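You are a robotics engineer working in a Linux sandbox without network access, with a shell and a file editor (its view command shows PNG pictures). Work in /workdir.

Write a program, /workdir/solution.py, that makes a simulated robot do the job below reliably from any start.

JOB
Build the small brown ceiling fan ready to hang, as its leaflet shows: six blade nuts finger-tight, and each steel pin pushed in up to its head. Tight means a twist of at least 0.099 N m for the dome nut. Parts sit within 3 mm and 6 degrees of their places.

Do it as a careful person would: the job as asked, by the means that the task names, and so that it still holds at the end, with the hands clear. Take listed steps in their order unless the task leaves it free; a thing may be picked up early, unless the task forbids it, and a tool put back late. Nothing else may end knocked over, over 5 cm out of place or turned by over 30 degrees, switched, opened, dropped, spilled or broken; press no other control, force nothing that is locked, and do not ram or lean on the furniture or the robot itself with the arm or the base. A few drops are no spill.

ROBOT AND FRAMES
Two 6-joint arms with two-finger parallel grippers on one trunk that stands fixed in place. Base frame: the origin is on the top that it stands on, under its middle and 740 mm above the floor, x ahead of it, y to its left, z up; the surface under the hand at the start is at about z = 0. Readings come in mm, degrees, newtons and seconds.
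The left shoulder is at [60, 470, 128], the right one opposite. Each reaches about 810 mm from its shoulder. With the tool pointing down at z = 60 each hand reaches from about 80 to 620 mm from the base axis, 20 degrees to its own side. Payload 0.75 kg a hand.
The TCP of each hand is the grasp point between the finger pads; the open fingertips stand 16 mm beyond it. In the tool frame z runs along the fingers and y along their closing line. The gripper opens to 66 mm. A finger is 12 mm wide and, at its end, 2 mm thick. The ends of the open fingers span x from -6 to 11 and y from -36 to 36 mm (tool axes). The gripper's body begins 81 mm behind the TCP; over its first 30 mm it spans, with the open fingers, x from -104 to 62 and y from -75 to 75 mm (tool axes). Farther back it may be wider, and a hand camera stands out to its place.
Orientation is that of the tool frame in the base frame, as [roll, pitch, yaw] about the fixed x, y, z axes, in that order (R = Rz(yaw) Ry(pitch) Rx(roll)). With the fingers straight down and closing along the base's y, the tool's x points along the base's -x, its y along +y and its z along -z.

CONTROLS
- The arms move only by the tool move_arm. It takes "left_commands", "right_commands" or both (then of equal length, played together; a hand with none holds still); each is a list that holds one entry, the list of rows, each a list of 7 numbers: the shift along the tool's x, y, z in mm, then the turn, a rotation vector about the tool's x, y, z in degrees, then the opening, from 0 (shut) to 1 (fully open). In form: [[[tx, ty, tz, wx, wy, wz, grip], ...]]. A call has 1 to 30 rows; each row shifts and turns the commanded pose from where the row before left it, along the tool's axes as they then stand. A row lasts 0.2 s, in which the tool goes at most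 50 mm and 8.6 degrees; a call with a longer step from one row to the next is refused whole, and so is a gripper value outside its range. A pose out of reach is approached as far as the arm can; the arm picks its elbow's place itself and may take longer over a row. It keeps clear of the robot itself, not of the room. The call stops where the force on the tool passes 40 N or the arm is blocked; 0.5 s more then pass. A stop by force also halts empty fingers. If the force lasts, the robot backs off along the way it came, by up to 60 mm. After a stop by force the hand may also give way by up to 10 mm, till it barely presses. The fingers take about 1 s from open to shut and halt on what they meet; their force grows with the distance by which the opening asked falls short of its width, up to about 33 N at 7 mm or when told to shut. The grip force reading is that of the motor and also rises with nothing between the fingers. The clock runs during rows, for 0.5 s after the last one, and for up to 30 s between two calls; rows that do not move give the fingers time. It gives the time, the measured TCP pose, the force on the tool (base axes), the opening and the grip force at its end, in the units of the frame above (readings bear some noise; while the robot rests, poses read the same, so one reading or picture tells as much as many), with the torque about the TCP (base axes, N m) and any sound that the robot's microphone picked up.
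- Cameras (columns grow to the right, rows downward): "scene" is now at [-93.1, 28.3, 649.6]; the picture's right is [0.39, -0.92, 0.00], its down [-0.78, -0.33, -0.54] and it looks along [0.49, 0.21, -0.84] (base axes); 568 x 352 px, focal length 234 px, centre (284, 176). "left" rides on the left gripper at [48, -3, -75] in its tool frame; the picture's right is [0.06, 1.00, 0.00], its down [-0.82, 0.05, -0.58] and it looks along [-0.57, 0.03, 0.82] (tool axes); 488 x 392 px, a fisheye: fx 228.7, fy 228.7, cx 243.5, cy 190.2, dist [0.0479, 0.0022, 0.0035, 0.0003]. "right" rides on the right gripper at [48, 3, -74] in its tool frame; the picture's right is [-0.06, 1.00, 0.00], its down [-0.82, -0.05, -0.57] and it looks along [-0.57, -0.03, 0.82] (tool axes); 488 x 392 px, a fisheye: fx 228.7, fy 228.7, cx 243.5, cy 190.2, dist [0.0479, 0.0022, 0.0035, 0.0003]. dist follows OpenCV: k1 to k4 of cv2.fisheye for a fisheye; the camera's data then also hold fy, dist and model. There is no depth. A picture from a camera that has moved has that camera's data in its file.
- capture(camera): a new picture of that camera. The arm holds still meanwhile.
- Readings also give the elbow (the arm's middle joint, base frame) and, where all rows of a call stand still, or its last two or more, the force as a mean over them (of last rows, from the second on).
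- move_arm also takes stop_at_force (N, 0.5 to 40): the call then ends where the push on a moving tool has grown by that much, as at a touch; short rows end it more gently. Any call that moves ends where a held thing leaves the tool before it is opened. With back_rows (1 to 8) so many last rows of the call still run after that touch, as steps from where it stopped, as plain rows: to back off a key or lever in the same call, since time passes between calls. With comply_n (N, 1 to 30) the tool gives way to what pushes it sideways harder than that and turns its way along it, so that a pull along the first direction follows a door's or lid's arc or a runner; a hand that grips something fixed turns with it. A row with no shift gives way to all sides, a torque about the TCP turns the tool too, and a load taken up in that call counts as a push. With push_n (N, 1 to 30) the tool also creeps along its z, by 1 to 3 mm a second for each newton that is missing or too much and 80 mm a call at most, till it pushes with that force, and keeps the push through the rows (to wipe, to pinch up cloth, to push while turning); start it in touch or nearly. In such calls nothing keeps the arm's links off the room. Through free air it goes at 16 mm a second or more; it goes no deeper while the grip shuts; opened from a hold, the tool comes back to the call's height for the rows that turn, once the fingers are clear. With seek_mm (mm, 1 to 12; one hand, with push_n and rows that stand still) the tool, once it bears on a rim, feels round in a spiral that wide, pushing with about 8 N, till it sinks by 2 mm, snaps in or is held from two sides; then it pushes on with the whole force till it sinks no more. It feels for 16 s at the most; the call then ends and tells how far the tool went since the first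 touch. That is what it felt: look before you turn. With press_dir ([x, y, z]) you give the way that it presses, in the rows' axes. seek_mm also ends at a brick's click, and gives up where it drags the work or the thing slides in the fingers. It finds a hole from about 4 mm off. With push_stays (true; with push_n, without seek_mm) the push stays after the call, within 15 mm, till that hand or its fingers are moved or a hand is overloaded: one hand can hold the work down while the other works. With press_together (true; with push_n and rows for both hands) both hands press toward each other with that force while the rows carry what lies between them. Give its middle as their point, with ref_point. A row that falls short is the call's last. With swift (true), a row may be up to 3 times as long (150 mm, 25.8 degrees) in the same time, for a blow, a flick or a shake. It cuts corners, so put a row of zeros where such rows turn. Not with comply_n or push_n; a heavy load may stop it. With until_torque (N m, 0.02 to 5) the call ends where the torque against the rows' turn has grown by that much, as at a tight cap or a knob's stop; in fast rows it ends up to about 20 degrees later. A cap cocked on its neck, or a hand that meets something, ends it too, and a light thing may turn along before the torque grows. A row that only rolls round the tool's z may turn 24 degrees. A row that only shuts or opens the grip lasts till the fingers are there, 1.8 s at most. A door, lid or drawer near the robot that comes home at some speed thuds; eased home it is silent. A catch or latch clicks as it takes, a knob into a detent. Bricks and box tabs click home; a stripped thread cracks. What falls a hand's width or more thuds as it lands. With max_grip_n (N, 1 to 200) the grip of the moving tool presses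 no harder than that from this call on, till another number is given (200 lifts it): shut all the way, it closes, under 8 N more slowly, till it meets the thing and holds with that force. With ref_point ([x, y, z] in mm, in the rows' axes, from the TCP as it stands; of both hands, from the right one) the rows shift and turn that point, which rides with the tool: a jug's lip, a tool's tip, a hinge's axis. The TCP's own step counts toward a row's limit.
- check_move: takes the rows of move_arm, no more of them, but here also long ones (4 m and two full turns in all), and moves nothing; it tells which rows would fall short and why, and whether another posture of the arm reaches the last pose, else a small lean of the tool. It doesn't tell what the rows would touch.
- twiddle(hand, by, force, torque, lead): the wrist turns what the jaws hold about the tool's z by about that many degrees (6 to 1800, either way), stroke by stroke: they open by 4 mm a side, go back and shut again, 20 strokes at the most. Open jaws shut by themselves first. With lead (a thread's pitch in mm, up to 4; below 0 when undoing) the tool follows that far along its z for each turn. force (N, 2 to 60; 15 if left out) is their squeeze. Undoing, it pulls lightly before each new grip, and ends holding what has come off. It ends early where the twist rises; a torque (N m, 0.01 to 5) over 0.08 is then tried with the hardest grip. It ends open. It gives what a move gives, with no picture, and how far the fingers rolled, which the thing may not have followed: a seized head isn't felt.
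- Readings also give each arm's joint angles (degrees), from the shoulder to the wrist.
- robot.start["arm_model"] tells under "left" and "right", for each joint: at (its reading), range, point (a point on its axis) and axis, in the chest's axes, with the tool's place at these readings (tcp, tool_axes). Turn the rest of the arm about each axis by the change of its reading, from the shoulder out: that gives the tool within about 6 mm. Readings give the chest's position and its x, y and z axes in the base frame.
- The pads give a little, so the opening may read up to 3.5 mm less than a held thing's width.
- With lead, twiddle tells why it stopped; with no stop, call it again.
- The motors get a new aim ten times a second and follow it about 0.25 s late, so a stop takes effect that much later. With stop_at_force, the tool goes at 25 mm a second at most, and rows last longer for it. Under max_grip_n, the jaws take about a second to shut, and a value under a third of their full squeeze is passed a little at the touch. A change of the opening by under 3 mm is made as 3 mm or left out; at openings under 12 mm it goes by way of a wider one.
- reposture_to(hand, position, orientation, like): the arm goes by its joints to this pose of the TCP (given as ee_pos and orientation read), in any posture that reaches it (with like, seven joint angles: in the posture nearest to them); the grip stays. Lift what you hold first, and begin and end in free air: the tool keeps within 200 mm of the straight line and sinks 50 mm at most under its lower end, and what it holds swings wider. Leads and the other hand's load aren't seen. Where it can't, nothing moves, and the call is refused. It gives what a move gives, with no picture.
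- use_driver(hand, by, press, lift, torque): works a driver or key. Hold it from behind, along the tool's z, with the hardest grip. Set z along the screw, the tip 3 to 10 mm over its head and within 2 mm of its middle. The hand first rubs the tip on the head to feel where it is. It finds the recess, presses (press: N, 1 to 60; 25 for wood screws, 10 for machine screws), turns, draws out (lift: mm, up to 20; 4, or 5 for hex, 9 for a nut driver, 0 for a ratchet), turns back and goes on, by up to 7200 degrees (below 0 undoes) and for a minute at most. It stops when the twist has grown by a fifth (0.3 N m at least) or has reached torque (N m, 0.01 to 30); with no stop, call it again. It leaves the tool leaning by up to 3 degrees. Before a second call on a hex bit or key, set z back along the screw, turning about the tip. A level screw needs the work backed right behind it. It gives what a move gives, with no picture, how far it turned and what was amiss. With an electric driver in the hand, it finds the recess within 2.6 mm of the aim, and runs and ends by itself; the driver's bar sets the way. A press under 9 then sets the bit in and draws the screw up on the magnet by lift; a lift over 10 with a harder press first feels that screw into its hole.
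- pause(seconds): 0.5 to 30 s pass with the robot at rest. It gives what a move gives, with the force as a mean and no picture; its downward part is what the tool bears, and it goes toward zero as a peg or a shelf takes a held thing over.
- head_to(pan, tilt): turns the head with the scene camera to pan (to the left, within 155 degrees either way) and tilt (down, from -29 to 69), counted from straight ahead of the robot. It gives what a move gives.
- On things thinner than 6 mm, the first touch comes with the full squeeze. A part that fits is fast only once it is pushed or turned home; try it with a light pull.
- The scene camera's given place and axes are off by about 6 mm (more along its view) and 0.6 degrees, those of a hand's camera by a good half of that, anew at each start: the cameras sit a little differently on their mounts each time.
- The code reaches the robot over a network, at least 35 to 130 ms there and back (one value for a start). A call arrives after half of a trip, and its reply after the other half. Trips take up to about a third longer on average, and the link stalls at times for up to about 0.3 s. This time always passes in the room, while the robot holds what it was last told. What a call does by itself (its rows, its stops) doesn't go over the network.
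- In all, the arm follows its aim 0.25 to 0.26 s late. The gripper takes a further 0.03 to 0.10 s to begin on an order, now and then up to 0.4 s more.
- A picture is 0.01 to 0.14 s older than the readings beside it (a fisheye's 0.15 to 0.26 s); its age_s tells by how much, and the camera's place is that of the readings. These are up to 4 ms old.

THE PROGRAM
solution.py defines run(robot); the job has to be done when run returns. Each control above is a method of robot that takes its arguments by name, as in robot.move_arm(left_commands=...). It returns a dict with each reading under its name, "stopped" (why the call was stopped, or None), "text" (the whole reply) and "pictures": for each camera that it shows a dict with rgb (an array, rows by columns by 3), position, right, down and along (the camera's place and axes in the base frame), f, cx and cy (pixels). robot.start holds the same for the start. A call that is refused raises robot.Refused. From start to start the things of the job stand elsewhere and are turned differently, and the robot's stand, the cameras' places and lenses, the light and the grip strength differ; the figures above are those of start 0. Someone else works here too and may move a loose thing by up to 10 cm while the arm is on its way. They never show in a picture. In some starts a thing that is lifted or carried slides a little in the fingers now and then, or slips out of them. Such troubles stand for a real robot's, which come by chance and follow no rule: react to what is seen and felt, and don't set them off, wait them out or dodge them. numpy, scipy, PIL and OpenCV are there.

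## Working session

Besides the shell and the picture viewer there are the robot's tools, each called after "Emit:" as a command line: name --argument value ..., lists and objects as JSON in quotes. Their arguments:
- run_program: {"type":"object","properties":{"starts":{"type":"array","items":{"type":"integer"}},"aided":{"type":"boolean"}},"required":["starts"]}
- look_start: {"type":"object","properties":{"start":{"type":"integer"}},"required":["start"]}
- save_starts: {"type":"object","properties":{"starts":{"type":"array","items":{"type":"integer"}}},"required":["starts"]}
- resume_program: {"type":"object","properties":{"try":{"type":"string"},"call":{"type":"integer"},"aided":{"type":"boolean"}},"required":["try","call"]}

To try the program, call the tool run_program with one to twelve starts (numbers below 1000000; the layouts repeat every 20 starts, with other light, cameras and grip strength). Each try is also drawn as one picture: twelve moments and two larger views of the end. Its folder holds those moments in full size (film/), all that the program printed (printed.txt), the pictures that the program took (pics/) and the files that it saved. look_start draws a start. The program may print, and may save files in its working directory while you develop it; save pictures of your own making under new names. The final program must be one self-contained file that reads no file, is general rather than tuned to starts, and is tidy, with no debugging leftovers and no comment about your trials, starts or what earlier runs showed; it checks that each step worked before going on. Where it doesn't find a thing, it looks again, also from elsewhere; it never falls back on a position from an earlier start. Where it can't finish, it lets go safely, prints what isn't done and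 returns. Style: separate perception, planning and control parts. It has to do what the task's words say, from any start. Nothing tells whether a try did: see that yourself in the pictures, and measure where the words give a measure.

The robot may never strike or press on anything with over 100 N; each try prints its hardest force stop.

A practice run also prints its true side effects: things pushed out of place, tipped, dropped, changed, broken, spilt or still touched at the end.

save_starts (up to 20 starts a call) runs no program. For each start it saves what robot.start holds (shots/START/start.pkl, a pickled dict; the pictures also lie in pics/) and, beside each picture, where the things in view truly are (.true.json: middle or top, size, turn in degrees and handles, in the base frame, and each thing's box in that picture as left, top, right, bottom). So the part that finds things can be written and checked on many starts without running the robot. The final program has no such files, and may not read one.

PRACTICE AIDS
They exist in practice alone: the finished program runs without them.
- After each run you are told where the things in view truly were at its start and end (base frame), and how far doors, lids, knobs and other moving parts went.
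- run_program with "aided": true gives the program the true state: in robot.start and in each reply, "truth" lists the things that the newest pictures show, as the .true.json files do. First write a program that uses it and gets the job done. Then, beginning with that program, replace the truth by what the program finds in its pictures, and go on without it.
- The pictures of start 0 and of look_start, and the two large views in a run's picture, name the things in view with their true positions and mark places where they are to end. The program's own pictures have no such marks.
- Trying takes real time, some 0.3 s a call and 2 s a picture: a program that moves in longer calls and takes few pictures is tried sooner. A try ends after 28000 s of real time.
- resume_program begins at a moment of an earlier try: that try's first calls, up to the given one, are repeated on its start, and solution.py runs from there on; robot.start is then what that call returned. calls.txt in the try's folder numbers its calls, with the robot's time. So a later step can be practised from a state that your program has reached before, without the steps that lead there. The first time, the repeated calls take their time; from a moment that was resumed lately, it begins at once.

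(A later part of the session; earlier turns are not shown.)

```bash
cd /workdir && ls -la . src dev tools && wc -l src/*.py && cat src/k_job.py
```

```text
.:
total 156
drwxr-xr-x 10 agent agent   4096 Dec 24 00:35 .
drwxr-xr-x 22 root  root    4096 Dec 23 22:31 ..
drwxr-xr-x  2 agent agent   4096 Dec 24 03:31 dev
drwxr-xr-x  2 agent agent   4096 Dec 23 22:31 pics
drwxr-xr-x 55 agent agent   4096 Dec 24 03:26 runs
drwxr-xr-x 22 agent agent   4096 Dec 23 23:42 shots
-rw-r--r--  1 agent agent 113928 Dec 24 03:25 solution.py
drwxr-xr-x  2 agent agent   4096 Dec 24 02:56 src
drwxr-xr-x  3 agent agent   4096 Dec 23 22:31 start0
drwxr-xr-x  2 agent agent   4096 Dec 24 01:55 tools
drwxr-xr-x  2 agent agent   4096 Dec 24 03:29 view

dev:
total 450364
drwxr-xr-x  2 agent agent     4096 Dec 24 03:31 .
drwxr-xr-x 10 agent agent     4096 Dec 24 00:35 ..
-rw-r--r--  1 agent agent 47653997 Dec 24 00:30 V0.pkl
-rw-r--r--  1 agent agent 34868049 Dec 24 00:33 V2.pkl
-rw-r--r--  1 agent agent 34868025 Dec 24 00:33 V3.pkl
-rw-r--r--  1 agent agent 48829647 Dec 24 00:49 V8.pkl
-rw-r--r--  1 agent agent 47653997 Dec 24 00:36 W0.pkl
-rw-r--r--  1 agent agent 34868025 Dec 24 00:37 W3.pkl
-rw-r--r--  1 agent agent 38363906 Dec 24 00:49 W8.pkl
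-rw-r--r--  1 agent agent     1416 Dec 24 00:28 ba.py
-rw-r--r--  1 agent agent     2396 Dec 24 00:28 ba1.py
-rw-r--r--  1 agent agent     2371 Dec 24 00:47 ba1b.py
-rw-r--r--  1 agent agent     3414 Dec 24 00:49 ba2.py
-rw-r--r--  1 agent agent      242 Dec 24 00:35 colors.py
-rw-r--r--  1 agent agent      756 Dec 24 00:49 d2.py
-rw-r--r--  1 agent agent     2981 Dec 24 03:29 dbg.py
-rw-r--r--  1 agent agent     8382 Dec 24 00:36 dims.py
-rw-r--r--  1 agent agent     2612 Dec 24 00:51 fing.py
-rw-r--r--  1 agent agent     7909 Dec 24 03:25 harness.py
-rw-r--r--  1 agent agent     2283 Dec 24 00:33 kfit.py
-rw-r--r--  1 agent agent     1283 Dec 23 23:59 kin.py
-rw-r--r--  1 agent agent     1762 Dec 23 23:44 lib0.py
-rw-r--r--  1 agent agent   111507 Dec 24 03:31 sol.py
-rw-r--r--  1 agent agent      265 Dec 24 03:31 sub.py
-rw-r--r--  1 agent agent     1463 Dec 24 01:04 t_cal.py
-rw-r--r--  1 agent agent     2524 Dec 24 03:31 t_dry.py
-rw-r--r--  1 agent agent      709 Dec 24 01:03 t_fing.py
-rw-r--r--  1 agent agent      668 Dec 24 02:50 t_lag.py
-rw-r--r--  1 agent agent      913 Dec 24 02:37 t_plan.py
-rw-r--r--  1 agent agent      561 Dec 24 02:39 t_plan2.py
-rw-r--r--  1 agent agent      347 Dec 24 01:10 t_scene.py
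-rw-r--r--  1 agent agent     1384 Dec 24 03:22 t_survey.py
-rw-r--r--  1 agent agent 49498689 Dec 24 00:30 tracks0.pkl
-rw-r--r--  1 agent agent 37273030 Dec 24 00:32 tracks2.pkl
-rw-r--r--  1 agent agent 36705817 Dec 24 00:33 tracks3.pkl
-rw-r--r--  1 agent agent 50311646 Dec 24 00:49 tracks8.pkl
-rw-r--r--  1 agent agent     1367 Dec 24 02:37 why.py
-rw-r--r--  1 agent agent     2309 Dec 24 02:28 x1.py
-rw-r--r--  1 agent agent     4457 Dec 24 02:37 x2.py
-rw-r--r--  1 agent agent      533 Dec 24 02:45 x3.py
-rw-r--r--  1 agent agent      972 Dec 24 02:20 x_nut.py
-rw-r--r--  1 agent agent       95 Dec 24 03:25 x_survey.py

src:
total 140
drwxr-xr-x  2 agent agent  4096 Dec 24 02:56 .
drwxr-xr-x 10 agent agent  4096 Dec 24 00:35 ..
-rw-r--r--  1 agent agent  7898 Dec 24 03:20 a_geometry.py
-rw-r--r--  1 agent agent  8785 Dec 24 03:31 b_parts.py
-rw-r--r--  1 agent agent 16799 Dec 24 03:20 c_vision.py
-rw-r--r--  1 agent agent  8449 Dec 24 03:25 d_chain.py
-rw-r--r--  1 agent agent  8952 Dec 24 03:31 e_scene.py
-rw-r--r--  1 agent agent  7394 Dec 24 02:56 f_planning.py
-rw-r--r--  1 agent agent 10114 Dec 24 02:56 g_grasps.py
-rw-r--r--  1 agent agent  8630 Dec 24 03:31 h_control.py
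-rw-r--r--  1 agent agent  8076 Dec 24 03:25 i_survey.py
-rw-r--r--  1 agent agent 10590 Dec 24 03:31 j_handling.py
-rw-r--r--  1 agent agent 15820 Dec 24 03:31 k_job.py

tools:
total 32
drwxr-xr-x  2 agent agent 4096 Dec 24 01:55 .
drwxr-xr-x 10 agent agent 4096 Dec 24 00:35 ..
-rwxr-xr-x  1 agent agent  192 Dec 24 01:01 build.sh
-rw-r--r--  1 agent agent  607 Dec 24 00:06 crop.py
-rwxr-xr-x  1 agent agent  731 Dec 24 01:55 dbg.sh
-rw-r--r--  1 agent agent  647 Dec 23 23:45 mont.py
-rw-r--r--  1 agent agent  805 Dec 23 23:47 rect.py
-rw-r--r--  1 agent agent  228 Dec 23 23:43 zoom.py
   233 src/a_geometry.py
   167 src/b_parts.py
   328 src/c_vision.py
   189 src/d_chain.py
   182 src/e_scene.py
   161 src/f_planning.py
   197 src/g_grasps.py
   182 src/h_control.py
   157 src/i_survey.py
   237 src/j_handling.py
   322 src/k_job.py
  2355 total


# ======================================================================================
# The job: the leaflet's steps, each checked before the next
# ======================================================================================

STROKE, PITCH, NUT_OPENING, LIGHT_GRIP = 300.0, 1.25, 25.0, 6
LEAST_TWIST, AIMED_TWIST = 0.135, 0.17


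class Fetching(Handling):
    """Gets parts into the left hand, and moves those aside that would be in the way or out of its reach."""

    def persist(self, step, *arguments, tries=6):
        """Do a step, and after a trouble clear up and do it again."""
        for attempt in range(tries):
            try:
                while self.lost:
                    thing = self.lost.pop()
                    self.go_home(self.right)
                    self.search(thing.kind, thing.middle)
                return step(*arguments)
            except (Trouble, self.robot.Refused) as trouble:
                print(f"trouble: {trouble}")
                if attempt == tries - 1:
                    raise Trouble(str(trouble))
                if isinstance(trouble, Missing):
                    self.forget(trouble.thing)
                for arm in (self.left, self.right):
                    if not arm.at_home:
                        self.withdraw(arm)

    def shadow(self, joints):
        """The lumps that blades will fill, level or drooping, with some room round them."""
        poses = [self.motor.T @ joint.seat @ shift(4, y) @ turn(y=droop)
                 for joint in joints for y in (-5, 5) for droop in (0, 10)]
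        return [(lump, T) for T in poses for lump in BLADE.lumps]

    def plan(self, arm, thing, ends):
        start = Place(thing.T, thing.kind.period)
        return plan_transfer(arm.planner, thing.kind, start, ends, self.room.obstacles([thing]), arm.q)

    def takers(self, thing, obstacles):
        return [arm for arm in (self.left, self.right) if can_take(arm.planner, thing, obstacles, arm.q)]

    def park(self, thing, depth=0):
        """Move a part to a free spot from which the left arm can take it. Move first what keeps the hands off it."""
        room, arms = self.room, self.takers(thing, self.room.obstacles([thing]))
        future = self.shadow(self.open_joints)
        lumps = room.fixtures + room.boards + room.holders + lumps_of(room.things) + future
        later = room.obstacles([thing], future if thing.kind is not BLADE else ())
        spots = itertools.islice(free_spots(thing.kind, lumps, thing.T[:3, 3]), 40 if arms else 0)
        for spot in spots:
            start = Place(spot.T, thing.kind.period)
            if not any(best_stance(self.left.planner, thing.kind, [start], grasp, later, self.left.q)
                       for grasp in GRASPS[thing.kind] if grasp.mounts and grasp.cost < 0.4):
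                continue
            for arm in arms:
                if self.plan(arm, thing, [spot]):
                    return self.relocate(arm, thing, spot)
        for other in sorted(room.loose(), key=lambda t: distance(t.T, thing.T))[1:6]:
            if depth < 2 and not arms and self.takers(thing, room.obstacles([thing, other])):
                return self.park(other, depth + 1)
        raise Trouble(f"no way to move the {thing.kind.name} aside")

    def relocate(self, arm, thing, spot):
        if arm is self.right:
            self.call_right_arm()
        plan = self.plan(arm, thing, [spot])
        if not plan:
            raise Trouble(f"no way to move the {thing.kind.name} aside")
        self.take(arm, thing, plan[0])
        self.put(arm, plan[1])
        self.go_home(self.right)

    def put_down(self, arm):
        """Lay whatever a hand holds on a free spot."""
        room, thing = self.room, arm.hold.thing
        lumps = room.fixtures + room.boards + room.holders + lumps_of(room.others(thing))
        spots = free_spots(thing.kind, lumps + self.shadow(self.open_joints), thing.T[:3, 3])
        for spot in itertools.islice(spots, 60):
            stance = best_stance(arm.planner, thing.kind, [spot], arm.hold.grasp, room.obstacles([thing]), arm.q)
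            if stance:
                return self.put(arm, stance)
        raise Trouble(f"no room to put the {thing.kind.name} down")

    def empty_hands(self):
        for arm in (self.right, self.left):
            if arm.hold:
                self.put_down(arm)
            self.go_home(self.right)

    def clear_for(self, joint):
        """Move aside what a blade would cover."""
        self.empty_hands()
        shadow, seat = self.shadow([joint]), self.motor.T @ joint.seat
        for _ in range(len(self.room.things)):
            near = [t for t in self.room.loose() if t.kind is not BLADE
                    and Obstacles(shadow).gap(t.middle[None], np.zeros(1), 200, table=False) < 160]
            covered = next((t for t in near if not can_take(self.left.planner, t, self.room.obstacles([t], shadow),
                                                            self.left.q)), None)
            if not covered:
                return
            self.park(covered)

    def fetch(self, joint, host):
        """Take a part for a joint. Gives its seat in the host's frame, turned as the hand can best reach it."""
        arm, kind, ends = self.left, joint.kind, [joint.place(host)]
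        self.empty_hands()
        for _ in range(5):
            things = self.room.loose(kind) or self.search(kind)
            if not things:
                raise Trouble(f"no {kind.name} is to be found")
            covered = Obstacles(self.shadow(self.open_joints) or self.room.fixtures)
            things.sort(key=lambda t: covered.gap(t.middle[None], np.zeros(1), 999, table=False) if kind is NUT
                        else np.linalg.norm(t.middle - arm.chain.shoulder))
            for thing in things:
                if kind is ROD:
                    self.find_holes(thing)
                plan = self.plan(arm, thing, ends)
                if plan:
                    self.take(arm, thing, plan[0])
                    return inv(host.T) @ plan[1].T
            self.park(things[0])
        raise Trouble(f"no way to fetch the {kind.name}")

    def find_holes(self, rod):
        """Look at the standing rod from several sides to tell which way its cross holes run."""
        views = [self.look_at(self.left, apply(rod.T, (0, 0, 60)), 150, ranked(yaw, 45)) for yaw in (-125, -65)]
        rod.T = drilled(rod.T, ROD_BORES, [view for view in views if view], range(0, 180, 2))


class Assembly(Fetching):
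    """Builds the fan."""

    def __init__(self, robot):
        super().__init__(robot)
        self.open_joints, self.seated, self.done = [joint for joint, _ in BLADE_JOINTS], {}, []
        self.friction = [0.065]

    def host_of(self, joint):
        return next(t for t in self.room.things if t.fitted and t.kind is joint.host)

    def seat(self, joint, thing):
        """Count a part as one of the fan's."""
        host, A = self.host_of(joint), carried(inv(joint.seat))
        thing.T, thing.fitted, thing.play = host.T @ joint.seat, True, joint.play + A @ host.play @ A.T
        self.seated[joint] = thing

    def inspect(self, joint):
        """Where a part sits, from its seat and in the seat's axes. A part that is not there counts as missing."""
        arm, thing, host = self.left, self.seated[joint], self.host_of(joint)
        way = joint.seat[:3, :3].T @ joint.way
        for k, side in enumerate((joint.side, (-40, 45), (-100, 30))):
            target = apply(host.T @ joint.seat, (0, 0, 12))
            view = self.look_at(arm, target, 130, ranked(*side)) if side else arm.look()
            if view:
                seat = self.see_host(host, view) @ joint.seat
                near, far = (joint.play + np.diag(np.r_[s * way, 0, 0, spin * (joint.period == 180)] ** 2)
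                             for s, spin in ((1.5, 2), (8, 12)))
                found = fit_near_or_far(thing.kind.mesh, seat, near, far, view, blockers_of(self.room.others(thing)))
                if convincing(found, thing.kind):
                    return difference(seat, found.T)
        del self.seated[joint]
        raise Missing(thing)

    def reseat(self, joint, off):
        """Take hold of a part that sits proud or turned, and bring it home."""
        arm, thing, host = self.left, self.seated[joint], self.host_of(joint)
        thing.T = nudged(host.T @ joint.seat, off)
        place, obstacles = joint.place(host, 3), self.room.obstacles([thing])
        place.T = thing.T
        stances = [best_stance(arm.planner, thing.kind, [place], grasp, obstacles, arm.q)
                   for grasp in GRASPS[thing.kind] if grasp.mounts]
        if not any(stances):
            raise Trouble(f"the {thing.kind.name} cannot be reached to set it right")
        stance = min(filter(None, stances), key=lambda s: s.cost + s.grasp.cost)
        goal = host.T @ joint.seat @ inv(thing.T) @ stance.T
        self.take(arm, thing, stance)
        try:
            arm.line(pose(thing.T[:3, 3], goal[:3, :3]) @ inv(arm.hold.T), 3, touching=True)
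            self.advance(arm, goal, unit(place.way), -2.5)
        finally:
            self.let_go(arm)
            self.seat(joint, thing)

    def mount(self, joint):
        arm, host = self.left, self.host_of(joint)
        if joint not in self.seated:
            seat = self.fetch(joint, host)
            thing = arm.hold.thing
            self.insert(arm, joint, host, seat)
            self.seat(joint, thing)
            self.let_go(arm)
            self.seat(joint, thing)
        for _ in range(4):
            off = self.inspect(joint)
            proud = joint.seat[:3, :3] @ off[:3] @ joint.way
            if proud < {PIN: 1.0, BLADE: 4.5}.get(joint.kind, 2.0) and (joint.period != 180 or abs(off[5]) < 3.5):
                return
            self.reseat(joint, off)
        raise Trouble(f"the {joint.kind.name} does not sit in its place")

    def start_nut(self, joint):
        """Set a nut on its stud with the wrist wound back, and give it a first turn."""
        arm, motor = self.left, self.motor
        seat = self.fetch(joint, motor)
        nut = arm.hold.thing
        seat = seat @ turn(z=arm.chain.solve(motor.T @ seat @ inv(arm.hold.T))[5] + STROKE / 2)
        goal = self.align(arm, motor, seat, joint.peek) @ seat
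        self.poise(arm, goal, (joint.depth + 4) * EZ, joint.tip, 0.4)
        self.advance(arm, goal, EZ, joint.depth - 4)
        arm.roll(STROKE, max_grip_n=LIGHT_GRIP)
        arm.hold = None
        self.seat(joint, nut)
        nut.T = moved(nut.T, (joint.depth - 3) * EZ)
        arm.relax()

    def sight_nut(self, joint):
        """Look at a nut from between the open fingers. Gives its seat, turned as the nut is, and its height over it."""
        arm, nut = self.left, self.seated[joint]
        over = pose(nut.T[:3, 3] + (FINGERTIP + 8) * EZ, pointing())
        if distance(arm.tool, over) > 15:
            over = over @ turn(z=-STROKE / 2 - arm.chain.solve(over)[5])
            arm.grip = NUT_OPENING / FULL_OPENING
            self.go_to(arm, moved(over, APPROACH * EZ))
            arm.line(moved(over, 6 * EZ), 8)
        arm.roll(-STROKE / 2 - arm.q[5], NUT_OPENING, rest=1)
        view = arm.look()
        seat = self.see_fan(view) @ joint.seat
        height = (nut.T - self.motor.T @ joint.seat)[2, 3]
        guesses = [on_table(moved(seat, height * EZ) @ turn(z=yaw), 0.5, 6, 2.0, 0.5) for yaw in range(0, 60, 15)]
        found = fit(NUT.mesh, guesses, [view], blockers_of(self.room.others(nut)))
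        if not convincing(found, NUT) or found.contrast < 0.25:
            del self.seated[joint]
            raise Missing(nut)
        height = max(0.0, (found.T - seat)[2, 3])
        nut.T = moved(self.motor.T @ joint.seat, height * EZ)
        return pose((*found.T[:2, 3], seat[2, 3]), level(found.T)[:3, :3]), height

    def close_in(self, seat, tips, pad):
        """Bring the open fingers beside a nut's flats, with their tips that high over the seat."""
        arm = self.left
        yaw = heading(-arm.tool[:3, 0])
        yaw += wrap(heading(seat[:3, 0]) - yaw, NUT.period) if pad else 0
        tool = pose(apply(seat, tips * EZ), pointing(yaw)) @ shift(-pad, 0, -FINGERTIP)
        if pad:
            arm.line(moved(tool, 2.5 * EZ), 3)
        arm.settle(tool, FINGERTIP * EZ, EZ, 0.7, slack=0.3)
        arm.relax()

    def run_down(self, joint, seat, height):
        """Give a nut some long, light strokes. Tells whether it has met the blade."""
        arm, nut = self.left, self.seated[joint]
        self.close_in(seat, max(height + 1.7, 4.9), 0)
        for stroke in range(3):
            if stroke:
                arm.roll(-STROKE / 2 - arm.q[5], NUT_OPENING - 4)
                self.friction.append(-arm.twist)
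            pace = dict(rate=24, until_torque=0.08) if height > 3 else dict(rate=12, until_torque=0.04)
            stopped = arm.roll(STROKE / 2 - arm.q[5], 0, max_grip_n=LIGHT_GRIP, **pace)
            height = max(0.0, height - PITCH * (arm.q[5] + STROKE / 2) / 360)
            nut.T = moved(self.motor.T @ joint.seat, height * EZ)
            if stopped:
                return True
        return False

    def tighten(self, joint, seat):
        """Grip a nut hard and turn it in small steps. Tells whether it became tight."""
        arm, nut = self.left, self.seated[joint]
        self.close_in(seat, 2.8, 4)
        width, twists = arm.open_to(0, max_grip_n=200), [0.0, 0.0]
        for _ in range(18):
            arm.roll(2.5, rest=2)
            twists.append(arm.twist - np.median(self.friction))
            width = min(width, arm.width)
            if np.mean(twists[-3:]) > AIMED_TWIST or arm.width > width + 0.7:
                break
        nut.T = pose((self.motor.T @ joint.seat)[:3, 3], level(arm.tool)[:3, :3])
        arm.relax()
        arm.open_to(NUT_OPENING)
        return np.convolve(twists, np.ones(3) / 3, "valid").max() > LEAST_TWIST

    def screw_on(self, joint):
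        arm, met = self.left, False
        if joint not in self.seated:
            self.start_nut(joint)
        for _ in range(12):
            seat, height = self.sight_nut(joint)
            if met and height < 3 and self.tighten(joint, seat):
                self.seated[joint].firm = True
                return arm.line(moved(arm.tool, APPROACH * EZ), 9)
            met = self.run_down(joint, seat, height)
        raise Trouble("the nut does not become tight")

    def check_blade(self, joint):
        """See that a blade lies level under its nuts."""
        blade, seat = self.seated[joint], self.motor.T @ joint.seat
        view = self.look_at(self.left, apply(seat, (60, 0, 0)), 220, ranked(heading(seat[:3, 0]) + 90, 15))
        seen = self.see_fan(view) @ joint.seat
        found = fit(BLADE.mesh, [(seen, joint.play)], [view], blockers_of(self.room.others(blade)))
        off = difference(seen, found.T)
        if not convincing(found, BLADE) or np.linalg.norm(off[3:]) > 5:
            raise Trouble("the blade does not lie level")
        blade.T, blade.firm = nudged(self.motor.T @ joint.seat, off), True

    def build(self):
        self.persist(self.survey, tries=3)
        for joint, nuts in BLADE_JOINTS:
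            self.persist(self.clear_for, joint)
            self.persist(self.mount, joint)
            self.open_joints.remove(joint)
            blade = self.seated[joint]
            blade.T = blade.T @ shift(x=14) @ turn(y=9) @ shift(x=-14)
            for nut in nuts:
                self.persist(self.screw_on, nut)
                self.seat(joint, blade)
            self.persist(self.check_blade, joint)
            self.done += [joint, *nuts]
        for joint in HANGER_JOINTS:
            self.persist(self.mount, joint)
            self.done.append(joint)
```

```bash
cd /workdir && cat src/a_geometry.py src/b_parts.py
```

```text
import itertools
from functools import lru_cache

import cv2
import numpy as np
from scipy.spatial import ConvexHull
from scipy.spatial.distance import cdist
from scipy.spatial.transform import Rotation

# ======================================================================================
# Geometry: poses are 4 x 4 matrices, lengths are in mm and angles in degrees
# ======================================================================================

EX, EY, EZ = np.eye(3)


def unit(v):
    v = np.asarray(v, float)
    return v / np.maximum(np.linalg.norm(v, axis=-1, keepdims=True), 1e-12)


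def rot(vector):
    return Rotation.from_rotvec(np.array(vector, float), degrees=True).as_matrix()


def rotvec(R):
    return Rotation.from_matrix(R).as_rotvec(degrees=True)


def pose(p=(0, 0, 0), R=None):
    T = np.eye(4)
    T[:3, 3] = p
    if R is not None:
        T[:3, :3] = R
    return T


def shift(x=0.0, y=0.0, z=0.0):
    return pose((x, y, z))


def turn(x=0.0, y=0.0, z=0.0):
    return pose(R=rot((x, y, z)))


def inv(T):
    return pose(-T[:3, :3].T @ T[:3, 3], T[:3, :3].T)


def apply(T, points):
    return np.asarray(points, float) @ T[:3, :3].T + T[:3, 3]


def moved(T, vector):
    """T shifted along the outer frame's axes."""
    return pose(vector) @ T


def nudged(T, step):
    """T shifted and turned along its own axes by a six-vector."""
    return T @ pose(step[:3], rot(step[3:]))


def difference(A, B):
    """The six-vector that nudges A to B."""
    D = inv(A) @ B
    return np.r_[D[:3, 3], rotvec(D[:3, :3])]


def distance(A, B):
    return float(np.linalg.norm(A[:3, 3] - B[:3, 3]))


def angle_between(a, b):
    return float(np.degrees(np.arccos(np.clip(unit(a) @ unit(b), -1, 1))))


def heading(v):
    return float(np.degrees(np.arctan2(v[1], v[0])))


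def wrap(angle, period=360.0):
    return (angle + period / 2) % period - period / 2


def swing(a, b):
    """The smallest rotation that takes direction a to direction b."""
    return rot(unit(np.cross(a, b)) * angle_between(a, b))


def blend(A, B, s):
    R = A[:3, :3] @ rot(s * rotvec(A[:3, :3].T @ B[:3, :3]))
    return pose((1 - s) * A[:3, 3] + s * B[:3, 3], R)


def carried(T):
    """The matrix that rewrites a six-vector from the axes of T into the outer ones."""
    R = T[:3, :3]
    return np.block([[R, np.radians(np.cross(T[:3, 3], R.T).T)], [0 * R, R]])


def spread(sigmas, frame=None, thing=None):
    """Covariance of the pose of a thing that may shift and turn along the axes of a frame."""
    A = np.eye(6) if frame is None else carried(inv(thing) @ frame)
    return A @ np.diag(np.square(sigmas)) @ A.T


def tilt_of(T):
    return angle_between(T[:3, 2], EZ)


def ramp(x, low, high):
    return np.clip((x - low) / (high - low), 0, 1)


def pointing(yaw=0.0, lean=0.0):
    """Tool attitude: fingers down, then leaning forward along the heading yaw."""
    return rot(yaw * EZ) @ rot(-lean * EY) @ np.diag([-1.0, 1.0, -1.0])


class Mesh:
    """A shape as triangles (to hide things) and edges (to be sought in pictures).

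    An edge is a row of: two ends, the normals of its two faces, its kind and its paint.
    """

    SMOOTH, CREASE, MARK = 0, 1, 2

    def __init__(self, triangles=None, edges=None):
        self.triangles = np.zeros((0, 3, 3)) if triangles is None else triangles
        self.edges = np.zeros((0, 14)) if edges is None else edges

    def __add__(self, other):
        return Mesh(np.vstack([self.triangles, other.triangles]), np.vstack([self.edges, other.edges]))

    def at(self, T):
        e = self.edges
        R = T[:3, :3]
        edges = np.c_[apply(T, e[:, :3]), apply(T, e[:, 3:6]), e[:, 6:9] @ R.T, e[:, 9:12] @ R.T, e[:, 12:]]
        return Mesh(apply(T, self.triangles), edges)

    def plain(self):
        """The same shape, only hiding things."""
        return Mesh(self.triangles)

    def keep(self, test):
        """The same shape with only those edges whose middles pass the test."""
        return Mesh(self.triangles, self.edges[test((self.edges[:, :3] + self.edges[:, 3:6]) / 2)])

    @staticmethod
    def solid(points, faces, paint):
        triangles = points[faces]
        normals = unit(np.cross(triangles[:, 1] - triangles[:, 0], triangles[:, 2] - triangles[:, 0]))
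        sides = {}
        for k, face in enumerate(faces):
            for i in range(3):
                sides.setdefault(tuple(sorted((face[i], face[i - 1]))), []).append(k)
        index = np.array([[*ends, *pair] for ends, pair in sides.items() if len(pair) == 2])
        a, b, m, n = points[index[:, 0]], points[index[:, 1]], normals[index[:, 2]], normals[index[:, 3]]
        bend = (m * n).sum(1)
        edges = np.c_[a, b, m, n, bend < 0.8, np.full(len(a), paint)]
        return Mesh(triangles, edges[(bend < 0.9999) & (np.linalg.norm(a - b, axis=1) > 0.05)])


def lathe(profile, paint, sides=32):
    """A turned shape; its (radius, height) profile runs outward, up and inward again."""
    r, z = np.array(profile, float).T
    a = np.arange(sides) * 2 * np.pi / sides
    r = np.maximum(r, 0.01)[:, None] * (1 + (np.pi / sides) ** 2 / 3 * (sides > 8))
    points = np.stack([r * np.cos(a), r * np.sin(a), z[:, None] + 0 * a], -1).reshape(-1, 3)
    faces = []
    for i in range(len(z) - 1):
        upper = 0 if i == len(z) - 2 and tuple(profile[0]) == tuple(profile[-1]) else i + 1
        for j in range(sides):
            k = (j + 1) % sides
            faces += [(i * sides + j, i * sides + k, upper * sides + k),
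                      (i * sides + j, upper * sides + k, upper * sides + j)]
    return Mesh.solid(points, np.array(faces), paint)


def hull(points, paint):
    points = np.array(points, float)
    found = ConvexHull(points)
    faces = found.simplices.copy()
    t = points[faces]
    inward = (np.cross(t[:, 1] - t[:, 0], t[:, 2] - t[:, 0]) * found.equations[:, :3]).sum(1) < 0
    faces[inward] = faces[inward, ::-1]
    return Mesh.solid(points, faces, paint)


def box(xs, ys, zs, paint):
    return hull([(x, y, z) for x in xs for y in ys for z in zs], paint)


def mark(points, normals, paint):
    """The border of a hole or a stripe on a surface; it runs anticlockwise round its paint."""
    a = np.array(points, float)
    n = np.broadcast_to(np.array(normals, float), a.shape)
    b = np.roll(a, -1, 0)
    return Mesh(edges=np.c_[a, b, n, unit(np.cross(b - a, n)), np.tile([Mesh.MARK, paint], (len(a), 1))])


def hole(radius, paint, barrel=None):
    """A round hole facing +z: in a plane, or across a barrel of that radius whose axis is y."""
    a = np.arange(20) * np.pi / 10
    x, y = radius * np.cos(a), radius * np.sin(a)
    if barrel is None:
        return mark(np.c_[x, y, 0 * a], EZ, paint)
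    z = np.sqrt(barrel ** 2 - x ** 2)
    return mark(np.c_[x, y, z], np.c_[x, 0 * a, z] / barrel, paint)


def thinned(points, spacing):
    """One of the points from each cell of a grid."""
    return points[np.unique(np.round(points / spacing), axis=0, return_index=True)[1]]


class Lump:
    """A convex body: the planes of its faces, and points strewn over them."""

    def __init__(self, points, spacing=7.0):
        found = ConvexHull(points)
        bounds = np.vstack([np.c_[np.eye(3), -points.max(0)], np.c_[-np.eye(3), points.min(0)]])
        self.planes = np.unique(np.vstack([found.equations, bounds]).round(4), axis=0)
        self.corners = points[found.vertices]
        self.middle = (points.min(0) + points.max(0)) / 2
        self.radius = np.linalg.norm(points - self.middle, axis=1).max()
        strewn = []
        for corners in points[found.simplices]:
            n = int(np.linalg.norm(corners - np.roll(corners, 1, 0), axis=1).max() / spacing * 1.5) + 1
            i, j = np.triu_indices(n + 1)
            strewn.append(np.c_[i, j - i, n - j] @ corners / n)
        self.skin = np.vstack([self.corners, thinned(np.vstack(strewn), spacing)])


# ======================================================================================
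# The parts of the kit and the shape of the hand
# ======================================================================================

BROWN, STEEL, BRASS, BLACK, CREAM, SHADE = range(6)

DECK, STUD_TOP, STUD_RADIUS, STUD_SIDE = 72.0, 88.5, 68.48, 22.25
COLLAR, SPINDLE_TOP = 110.0, 138.0
PLATE, ROD_LENGTH, PIN_LENGTH = 6.4, 190.0, 38.0
ROD_HOLES, SHACKLE_HOLES = (15.0, 177.0), (15.0, 50.0)
SPINDLE_BORES, ROD_BORES = [(COLLAR + ROD_HOLES[0], 7.5)], list(zip(ROD_HOLES, (14, 10)))
FINGERTIP, FULL_OPENING = 16.0, 66.0


def drum(*levels, sides=16):
    """Corners of a convex turned lump, from (radius, height) pairs."""
    a = np.arange(sides) * 2 * np.pi / sides
    return np.vstack([np.c_[r * np.cos(a), r * np.sin(a), z + 0 * a] for r, z in levels])


def brick(xs, ys, zs):
    return np.array([(x, y, z) for x in xs for y in ys for z in zs], float)


def mirrored(points):
    return np.array([(x, side * y, z) for x, y, z in points for side in (-1, 1)], float)


def cross_hole(height, barrel, paint=SHADE):
    return sum((hole(3.2, paint, barrel).at(shift(z=height) @ turn(x=a)) for a in (90, -90)), Mesh())


class Kind:
    """A kind of part: its looks, the convex lumps that it fills, its symmetry about z and how clearly it shows."""

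    def __init__(self, name, paint, mesh, lumps, core, period=0, clarity=1.0):
        self.name, self.paint, self.mesh, self.period, self.clarity = name, paint, mesh, period, clarity
        self.lumps = [Lump(points) for points in lumps]
        self.core = np.array(core, float)
        self.skin = np.vstack([lump.skin for lump in self.lumps])
        self.middle = (self.skin.min(0) + self.skin.max(0)) / 2
        self.radius = np.linalg.norm(self.skin - self.middle, axis=1).max()


def stud_pairs():
    """Seats of the blades in the motor's frame."""
    return [turn(z=a) @ shift(STUD_RADIUS, 0, DECK) for a in (180, 300, 60)]


def make_motor():
    mesh = lathe([(0, 30), (66, 30), (70, 58), (88, 64), (88, DECK), (50, DECK), (50, 86), (30, 95), (12, 98),
                  (12, COLLAR), (0, COLLAR)], BROWN, 48).keep(lambda p: p[:, 2] > 62)
    mesh += lathe([(0, COLLAR), (7.5, COLLAR), (7.5, SPINDLE_TOP - 1.7), (5.8, SPINDLE_TOP), (0, SPINDLE_TOP)],
                  STEEL, 24) + cross_hole(COLLAR + ROD_HOLES[0], 7.5)
    lumps = [drum((74.3, 0), (74.3, 62), sides=32), drum((88.5, 60), (88.5, DECK), sides=32),
             drum((50, DECK), (50, 86), (30, 95), (12, 98)), drum((12, 98), (12, COLLAR)),
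             drum((7.5, COLLAR), (7.5, SPINDLE_TOP))]
    height = STUD_TOP - DECK
    stud = lathe([(0, 0), (3.75, 0), (3.75, height - 1), (2.75, height), (0, height)], STEEL, 12)
    for seat in stud_pairs():
        for y in (-STUD_SIDE, STUD_SIDE):
            mesh += stud.at(seat @ shift(y=y))
            lumps.append(apply(seat @ shift(y=y), drum((3.75, 0), (3.75, height), sides=8)))
    return Kind("motor", BROWN, mesh, lumps, drum((80, DECK), (55, 74), (25, 90), sides=9), 120)


def make_blade():
    plate = brick((-11.8, 14), (-33, 33), (0, PLATE))
    neck = mirrored([(12, 10.5, 0), (12, 10.5, 5), (25.5, 10.5, 16.5), (59, 10.5, 16.5), (104, 10.5, 6.6),
                     (104, 10.5, 0)])
    rim = [(60, 30), (70, 36), (209, 40), (225, 34), (232, 12)]
    vane = mirrored([(x, y, z) for x, y in rim for z in (0, 1)] + [(62, 10, 5.5), (228, 10, 5.5)])
    mesh = hull(plate, BROWN) + hull(neck, BROWN) + hull(vane, BROWN)
    for side in (-1, 1):
        mesh += hole(4.1, SHADE).at(shift(0, side * STUD_SIDE, PLATE))
        mesh += mark([(x, 6 * side + y, 5.5) for x, y in ((125, -1.35), (212, -1.35), (212, 1.35), (125, 1.35))],
                     EZ, BRASS)
    core = mirrored([(0, 12, 4), (0, 29, 4), (25, 4, 9), (45, 4, 9)] + [(x, 26, 2) for x in range(75, 226, 30)])
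    return Kind("blade", BROWN, mesh, [plate, neck, vane], core, 360)


def make_nut():
    dome = [(6.25 * np.cos(a), 8.75 + 6.25 * np.sin(a)) for a in np.linspace(0, np.pi / 2, 7)]
    mesh = lathe([(0, 0), (7.5, 0), (7.5, 8.7), (0, 8.7)], BRASS, 6) + lathe([(0, 8.7)] + dome, BRASS, 16)
    return Kind("nut", BRASS, mesh, [drum((7.5, 0), (7.5, 8.7), (3.5, 15), sides=8)],
                drum((3, 5), (2, 10), sides=3), 60)


def make_rod():
    mesh = lathe([(0, 0), (14, 0), (14, 36), (10, 36), (10, ROD_LENGTH - 1.5), (8.5, ROD_LENGTH), (0, ROD_LENGTH)],
                 BROWN) + cross_hole(ROD_HOLES[0], 14) + cross_hole(ROD_HOLES[1], 10, STEEL)
    return Kind("rod", BROWN, mesh, [drum((14, 0), (14, 36)), drum((10, 36), (10, ROD_LENGTH))],
                [(0, 0, z) for z in range(10, 190, 17)], 180)


def make_pin():
    """The pin's origin is under its head, and z runs to its point."""
    mesh = lathe([(0, -9.5), (5.4, -9.5), (6.25, -8.65), (6.25, 0), (3, 0), (3, 34.7), (0.8, PIN_LENGTH),
                  (0, PIN_LENGTH)], STEEL, 16)
    lumps = [drum((6.25, -9.5), (6.25, 0), sides=8), drum((3, 0), (3, PIN_LENGTH), sides=6)]
    return Kind("pin", STEEL, mesh, lumps, [(0, 0, z) for z in (-7, -5, -3, 5, 13, 21, 29)])


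def make_bell():
    mesh = lathe([(42, 0), (45, 0), (33, 43), (17, 52), (17, 66), (11, 66), (11, 49), (31, 41), (42, 0)], BROWN)
    return Kind("bell canopy", BROWN, mesh, [drum((45, 0), (33, 43), (17, 52)), drum((17, 52), (17, 66))],
                drum((36, 14), (29, 40), (15, 58), sides=6))


def make_ring():
    mesh = lathe([(11, 0), (18, 0), (18, 12), (11, 12), (11, 0)], CREAM).plain()
    face = mark(drum((18.05, 0), sides=32), EZ, CREAM) + mark(drum((11.03, 0), sides=32)[::-1], EZ, CREAM)
    mesh += face.at(shift(z=12)) + face.at(turn(x=180))
    return Kind("trim ring", CREAM, mesh, [drum((18, 0), (18, 12))], drum((14.5, 10), sides=8))


def make_cup():
    mesh = lathe([(11, 0), (17, 0), (17, 12), (44, 38.6), (44, 54), (41, 54), (41, 39), (14.6, 13.6), (11, 13.6),
                  (11, 0)], BROWN)
    return Kind("cup canopy", BROWN, mesh, [drum((17, 0), (17, 12)), drum((17, 12), (44, 38.6), (44, 54))],
                drum((38, 48), (24, 26), sides=8))


def make_shackle():
    mesh = lathe([(0, 0), (14, 0), (14, 29.5), (0, 29.5)], STEEL) + cross_hole(SHACKLE_HOLES[0], 14)
    for side in (-1, 1):
        mesh += box((-12, 12), (10.5 * side, 14 * side), (29, 61), STEEL)
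        slope = hull(mirrored([(side * x, 14, z) for x, z in ((0, 29), (14, 29), (14, 42), (0, 31))]), STEEL)
        mesh += slope.keep(lambda p: abs(p[:, 0]) > 1)
        for y in (-14, 10.5):
            mesh += hole(3.2, SHADE).at(shift(0, side * y, SHACKLE_HOLES[1]) @ turn(x=90 * side))
    lumps = [drum((14, 0), (14, 29)), brick((-14, 14), (-14, 14), (29, 42)), brick((-12, 12), (-14, 14), (42, 61))]
    return Kind("shackle", STEEL, mesh, lumps, drum((7, 34), (9, 46), (11, 58), sides=4), 180, 0.7)


def make_reel():
    half = [(4.3, 9.5), (13, 9.5), (15, 8.2), (15, 6), (11, 2.2)]
    profile = [(r, -z) for r, z in half] + half[::-1] + [(4.3, -9.5)]
    return Kind("reel", BLACK, lathe(profile, BLACK, 24), [drum((15, -9.5), (15, 9.5))],
                drum((8, -4), (8, 4), sides=4))


MOTOR, BLADE, NUT, ROD, PIN = make_motor(), make_blade(), make_nut(), make_rod(), make_pin()
BELL, RING, CUP, SHACKLE, REEL = make_bell(), make_ring(), make_cup(), make_shackle(), make_reel()

KIT = {BLADE: 3, ROD: 1, BELL: 1, CUP: 1, RING: 1, REEL: 1, PIN: 3, NUT: 6, SHACKLE: 1}

# The ways in which each part may rest: its pose over the table, the turn that repeats it, and the lumps of its holder
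RESTS = {kind: [(np.eye(4), kind.period, [])] for kind in (MOTOR, BLADE, BELL, CUP, RING, SHACKLE, NUT)}
RESTS[ROD] = [(shift(z=10), 180, [Lump(brick((-23, 23), (-23, 23), (0, 10))), Lump(drum((7, 10), (7, 38)))])]
RESTS[PIN] = [(shift(z=14.3) @ turn(x=90), 360, [Lump(brick((-22, 22), (-40, 11), (0, 8)))])]
RESTS[REEL] = [(shift(z=23) @ turn(x=90), 180, [Lump(brick((-19, 19), (-16, 16), (0, 13)))]), (shift(z=9.5), 0, [])]

# A finger's sections along the tool's z: z, x from and to, y from and to (beyond half the opening)
FINGER = np.array([(16, -1, 9.8, 0, 2), (0, -6.6, 12.5, 1.4, 9), (-38, -20, 20, 5, 27), (-53, -26, 29, 6.5, 35),
                   (-62, -24, 26, 2, 40), (-79, -20, 20, 0, 42)], float)
FINGER_EDGES = np.array([(9.6, -0.15, 15.8), (-0.8, -0.15, 16), (-26, 6.7, -54.9), (18.3, 6.1, -38.2),
                         (21, 28.9, -45.2)])
HAND_BODY = [brick((-18, 18), (-76, 76), (-103, -79)), brick((18, 62), (-23, 23), (-100, -78)),
             brick((-106, -18), (-23, 23), (-138, -98)), drum((38, -103), (38, -200), sides=10)]


def finger_corners(width, side):
    return np.array([(x, side * (y + width / 2), z) for z, x0, x1, y0, y1 in FINGER
                     for x, y in ((x0, y0), (x1, y0), (x1, y1), (x0, y1))]).reshape(-1, 4, 3)
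```

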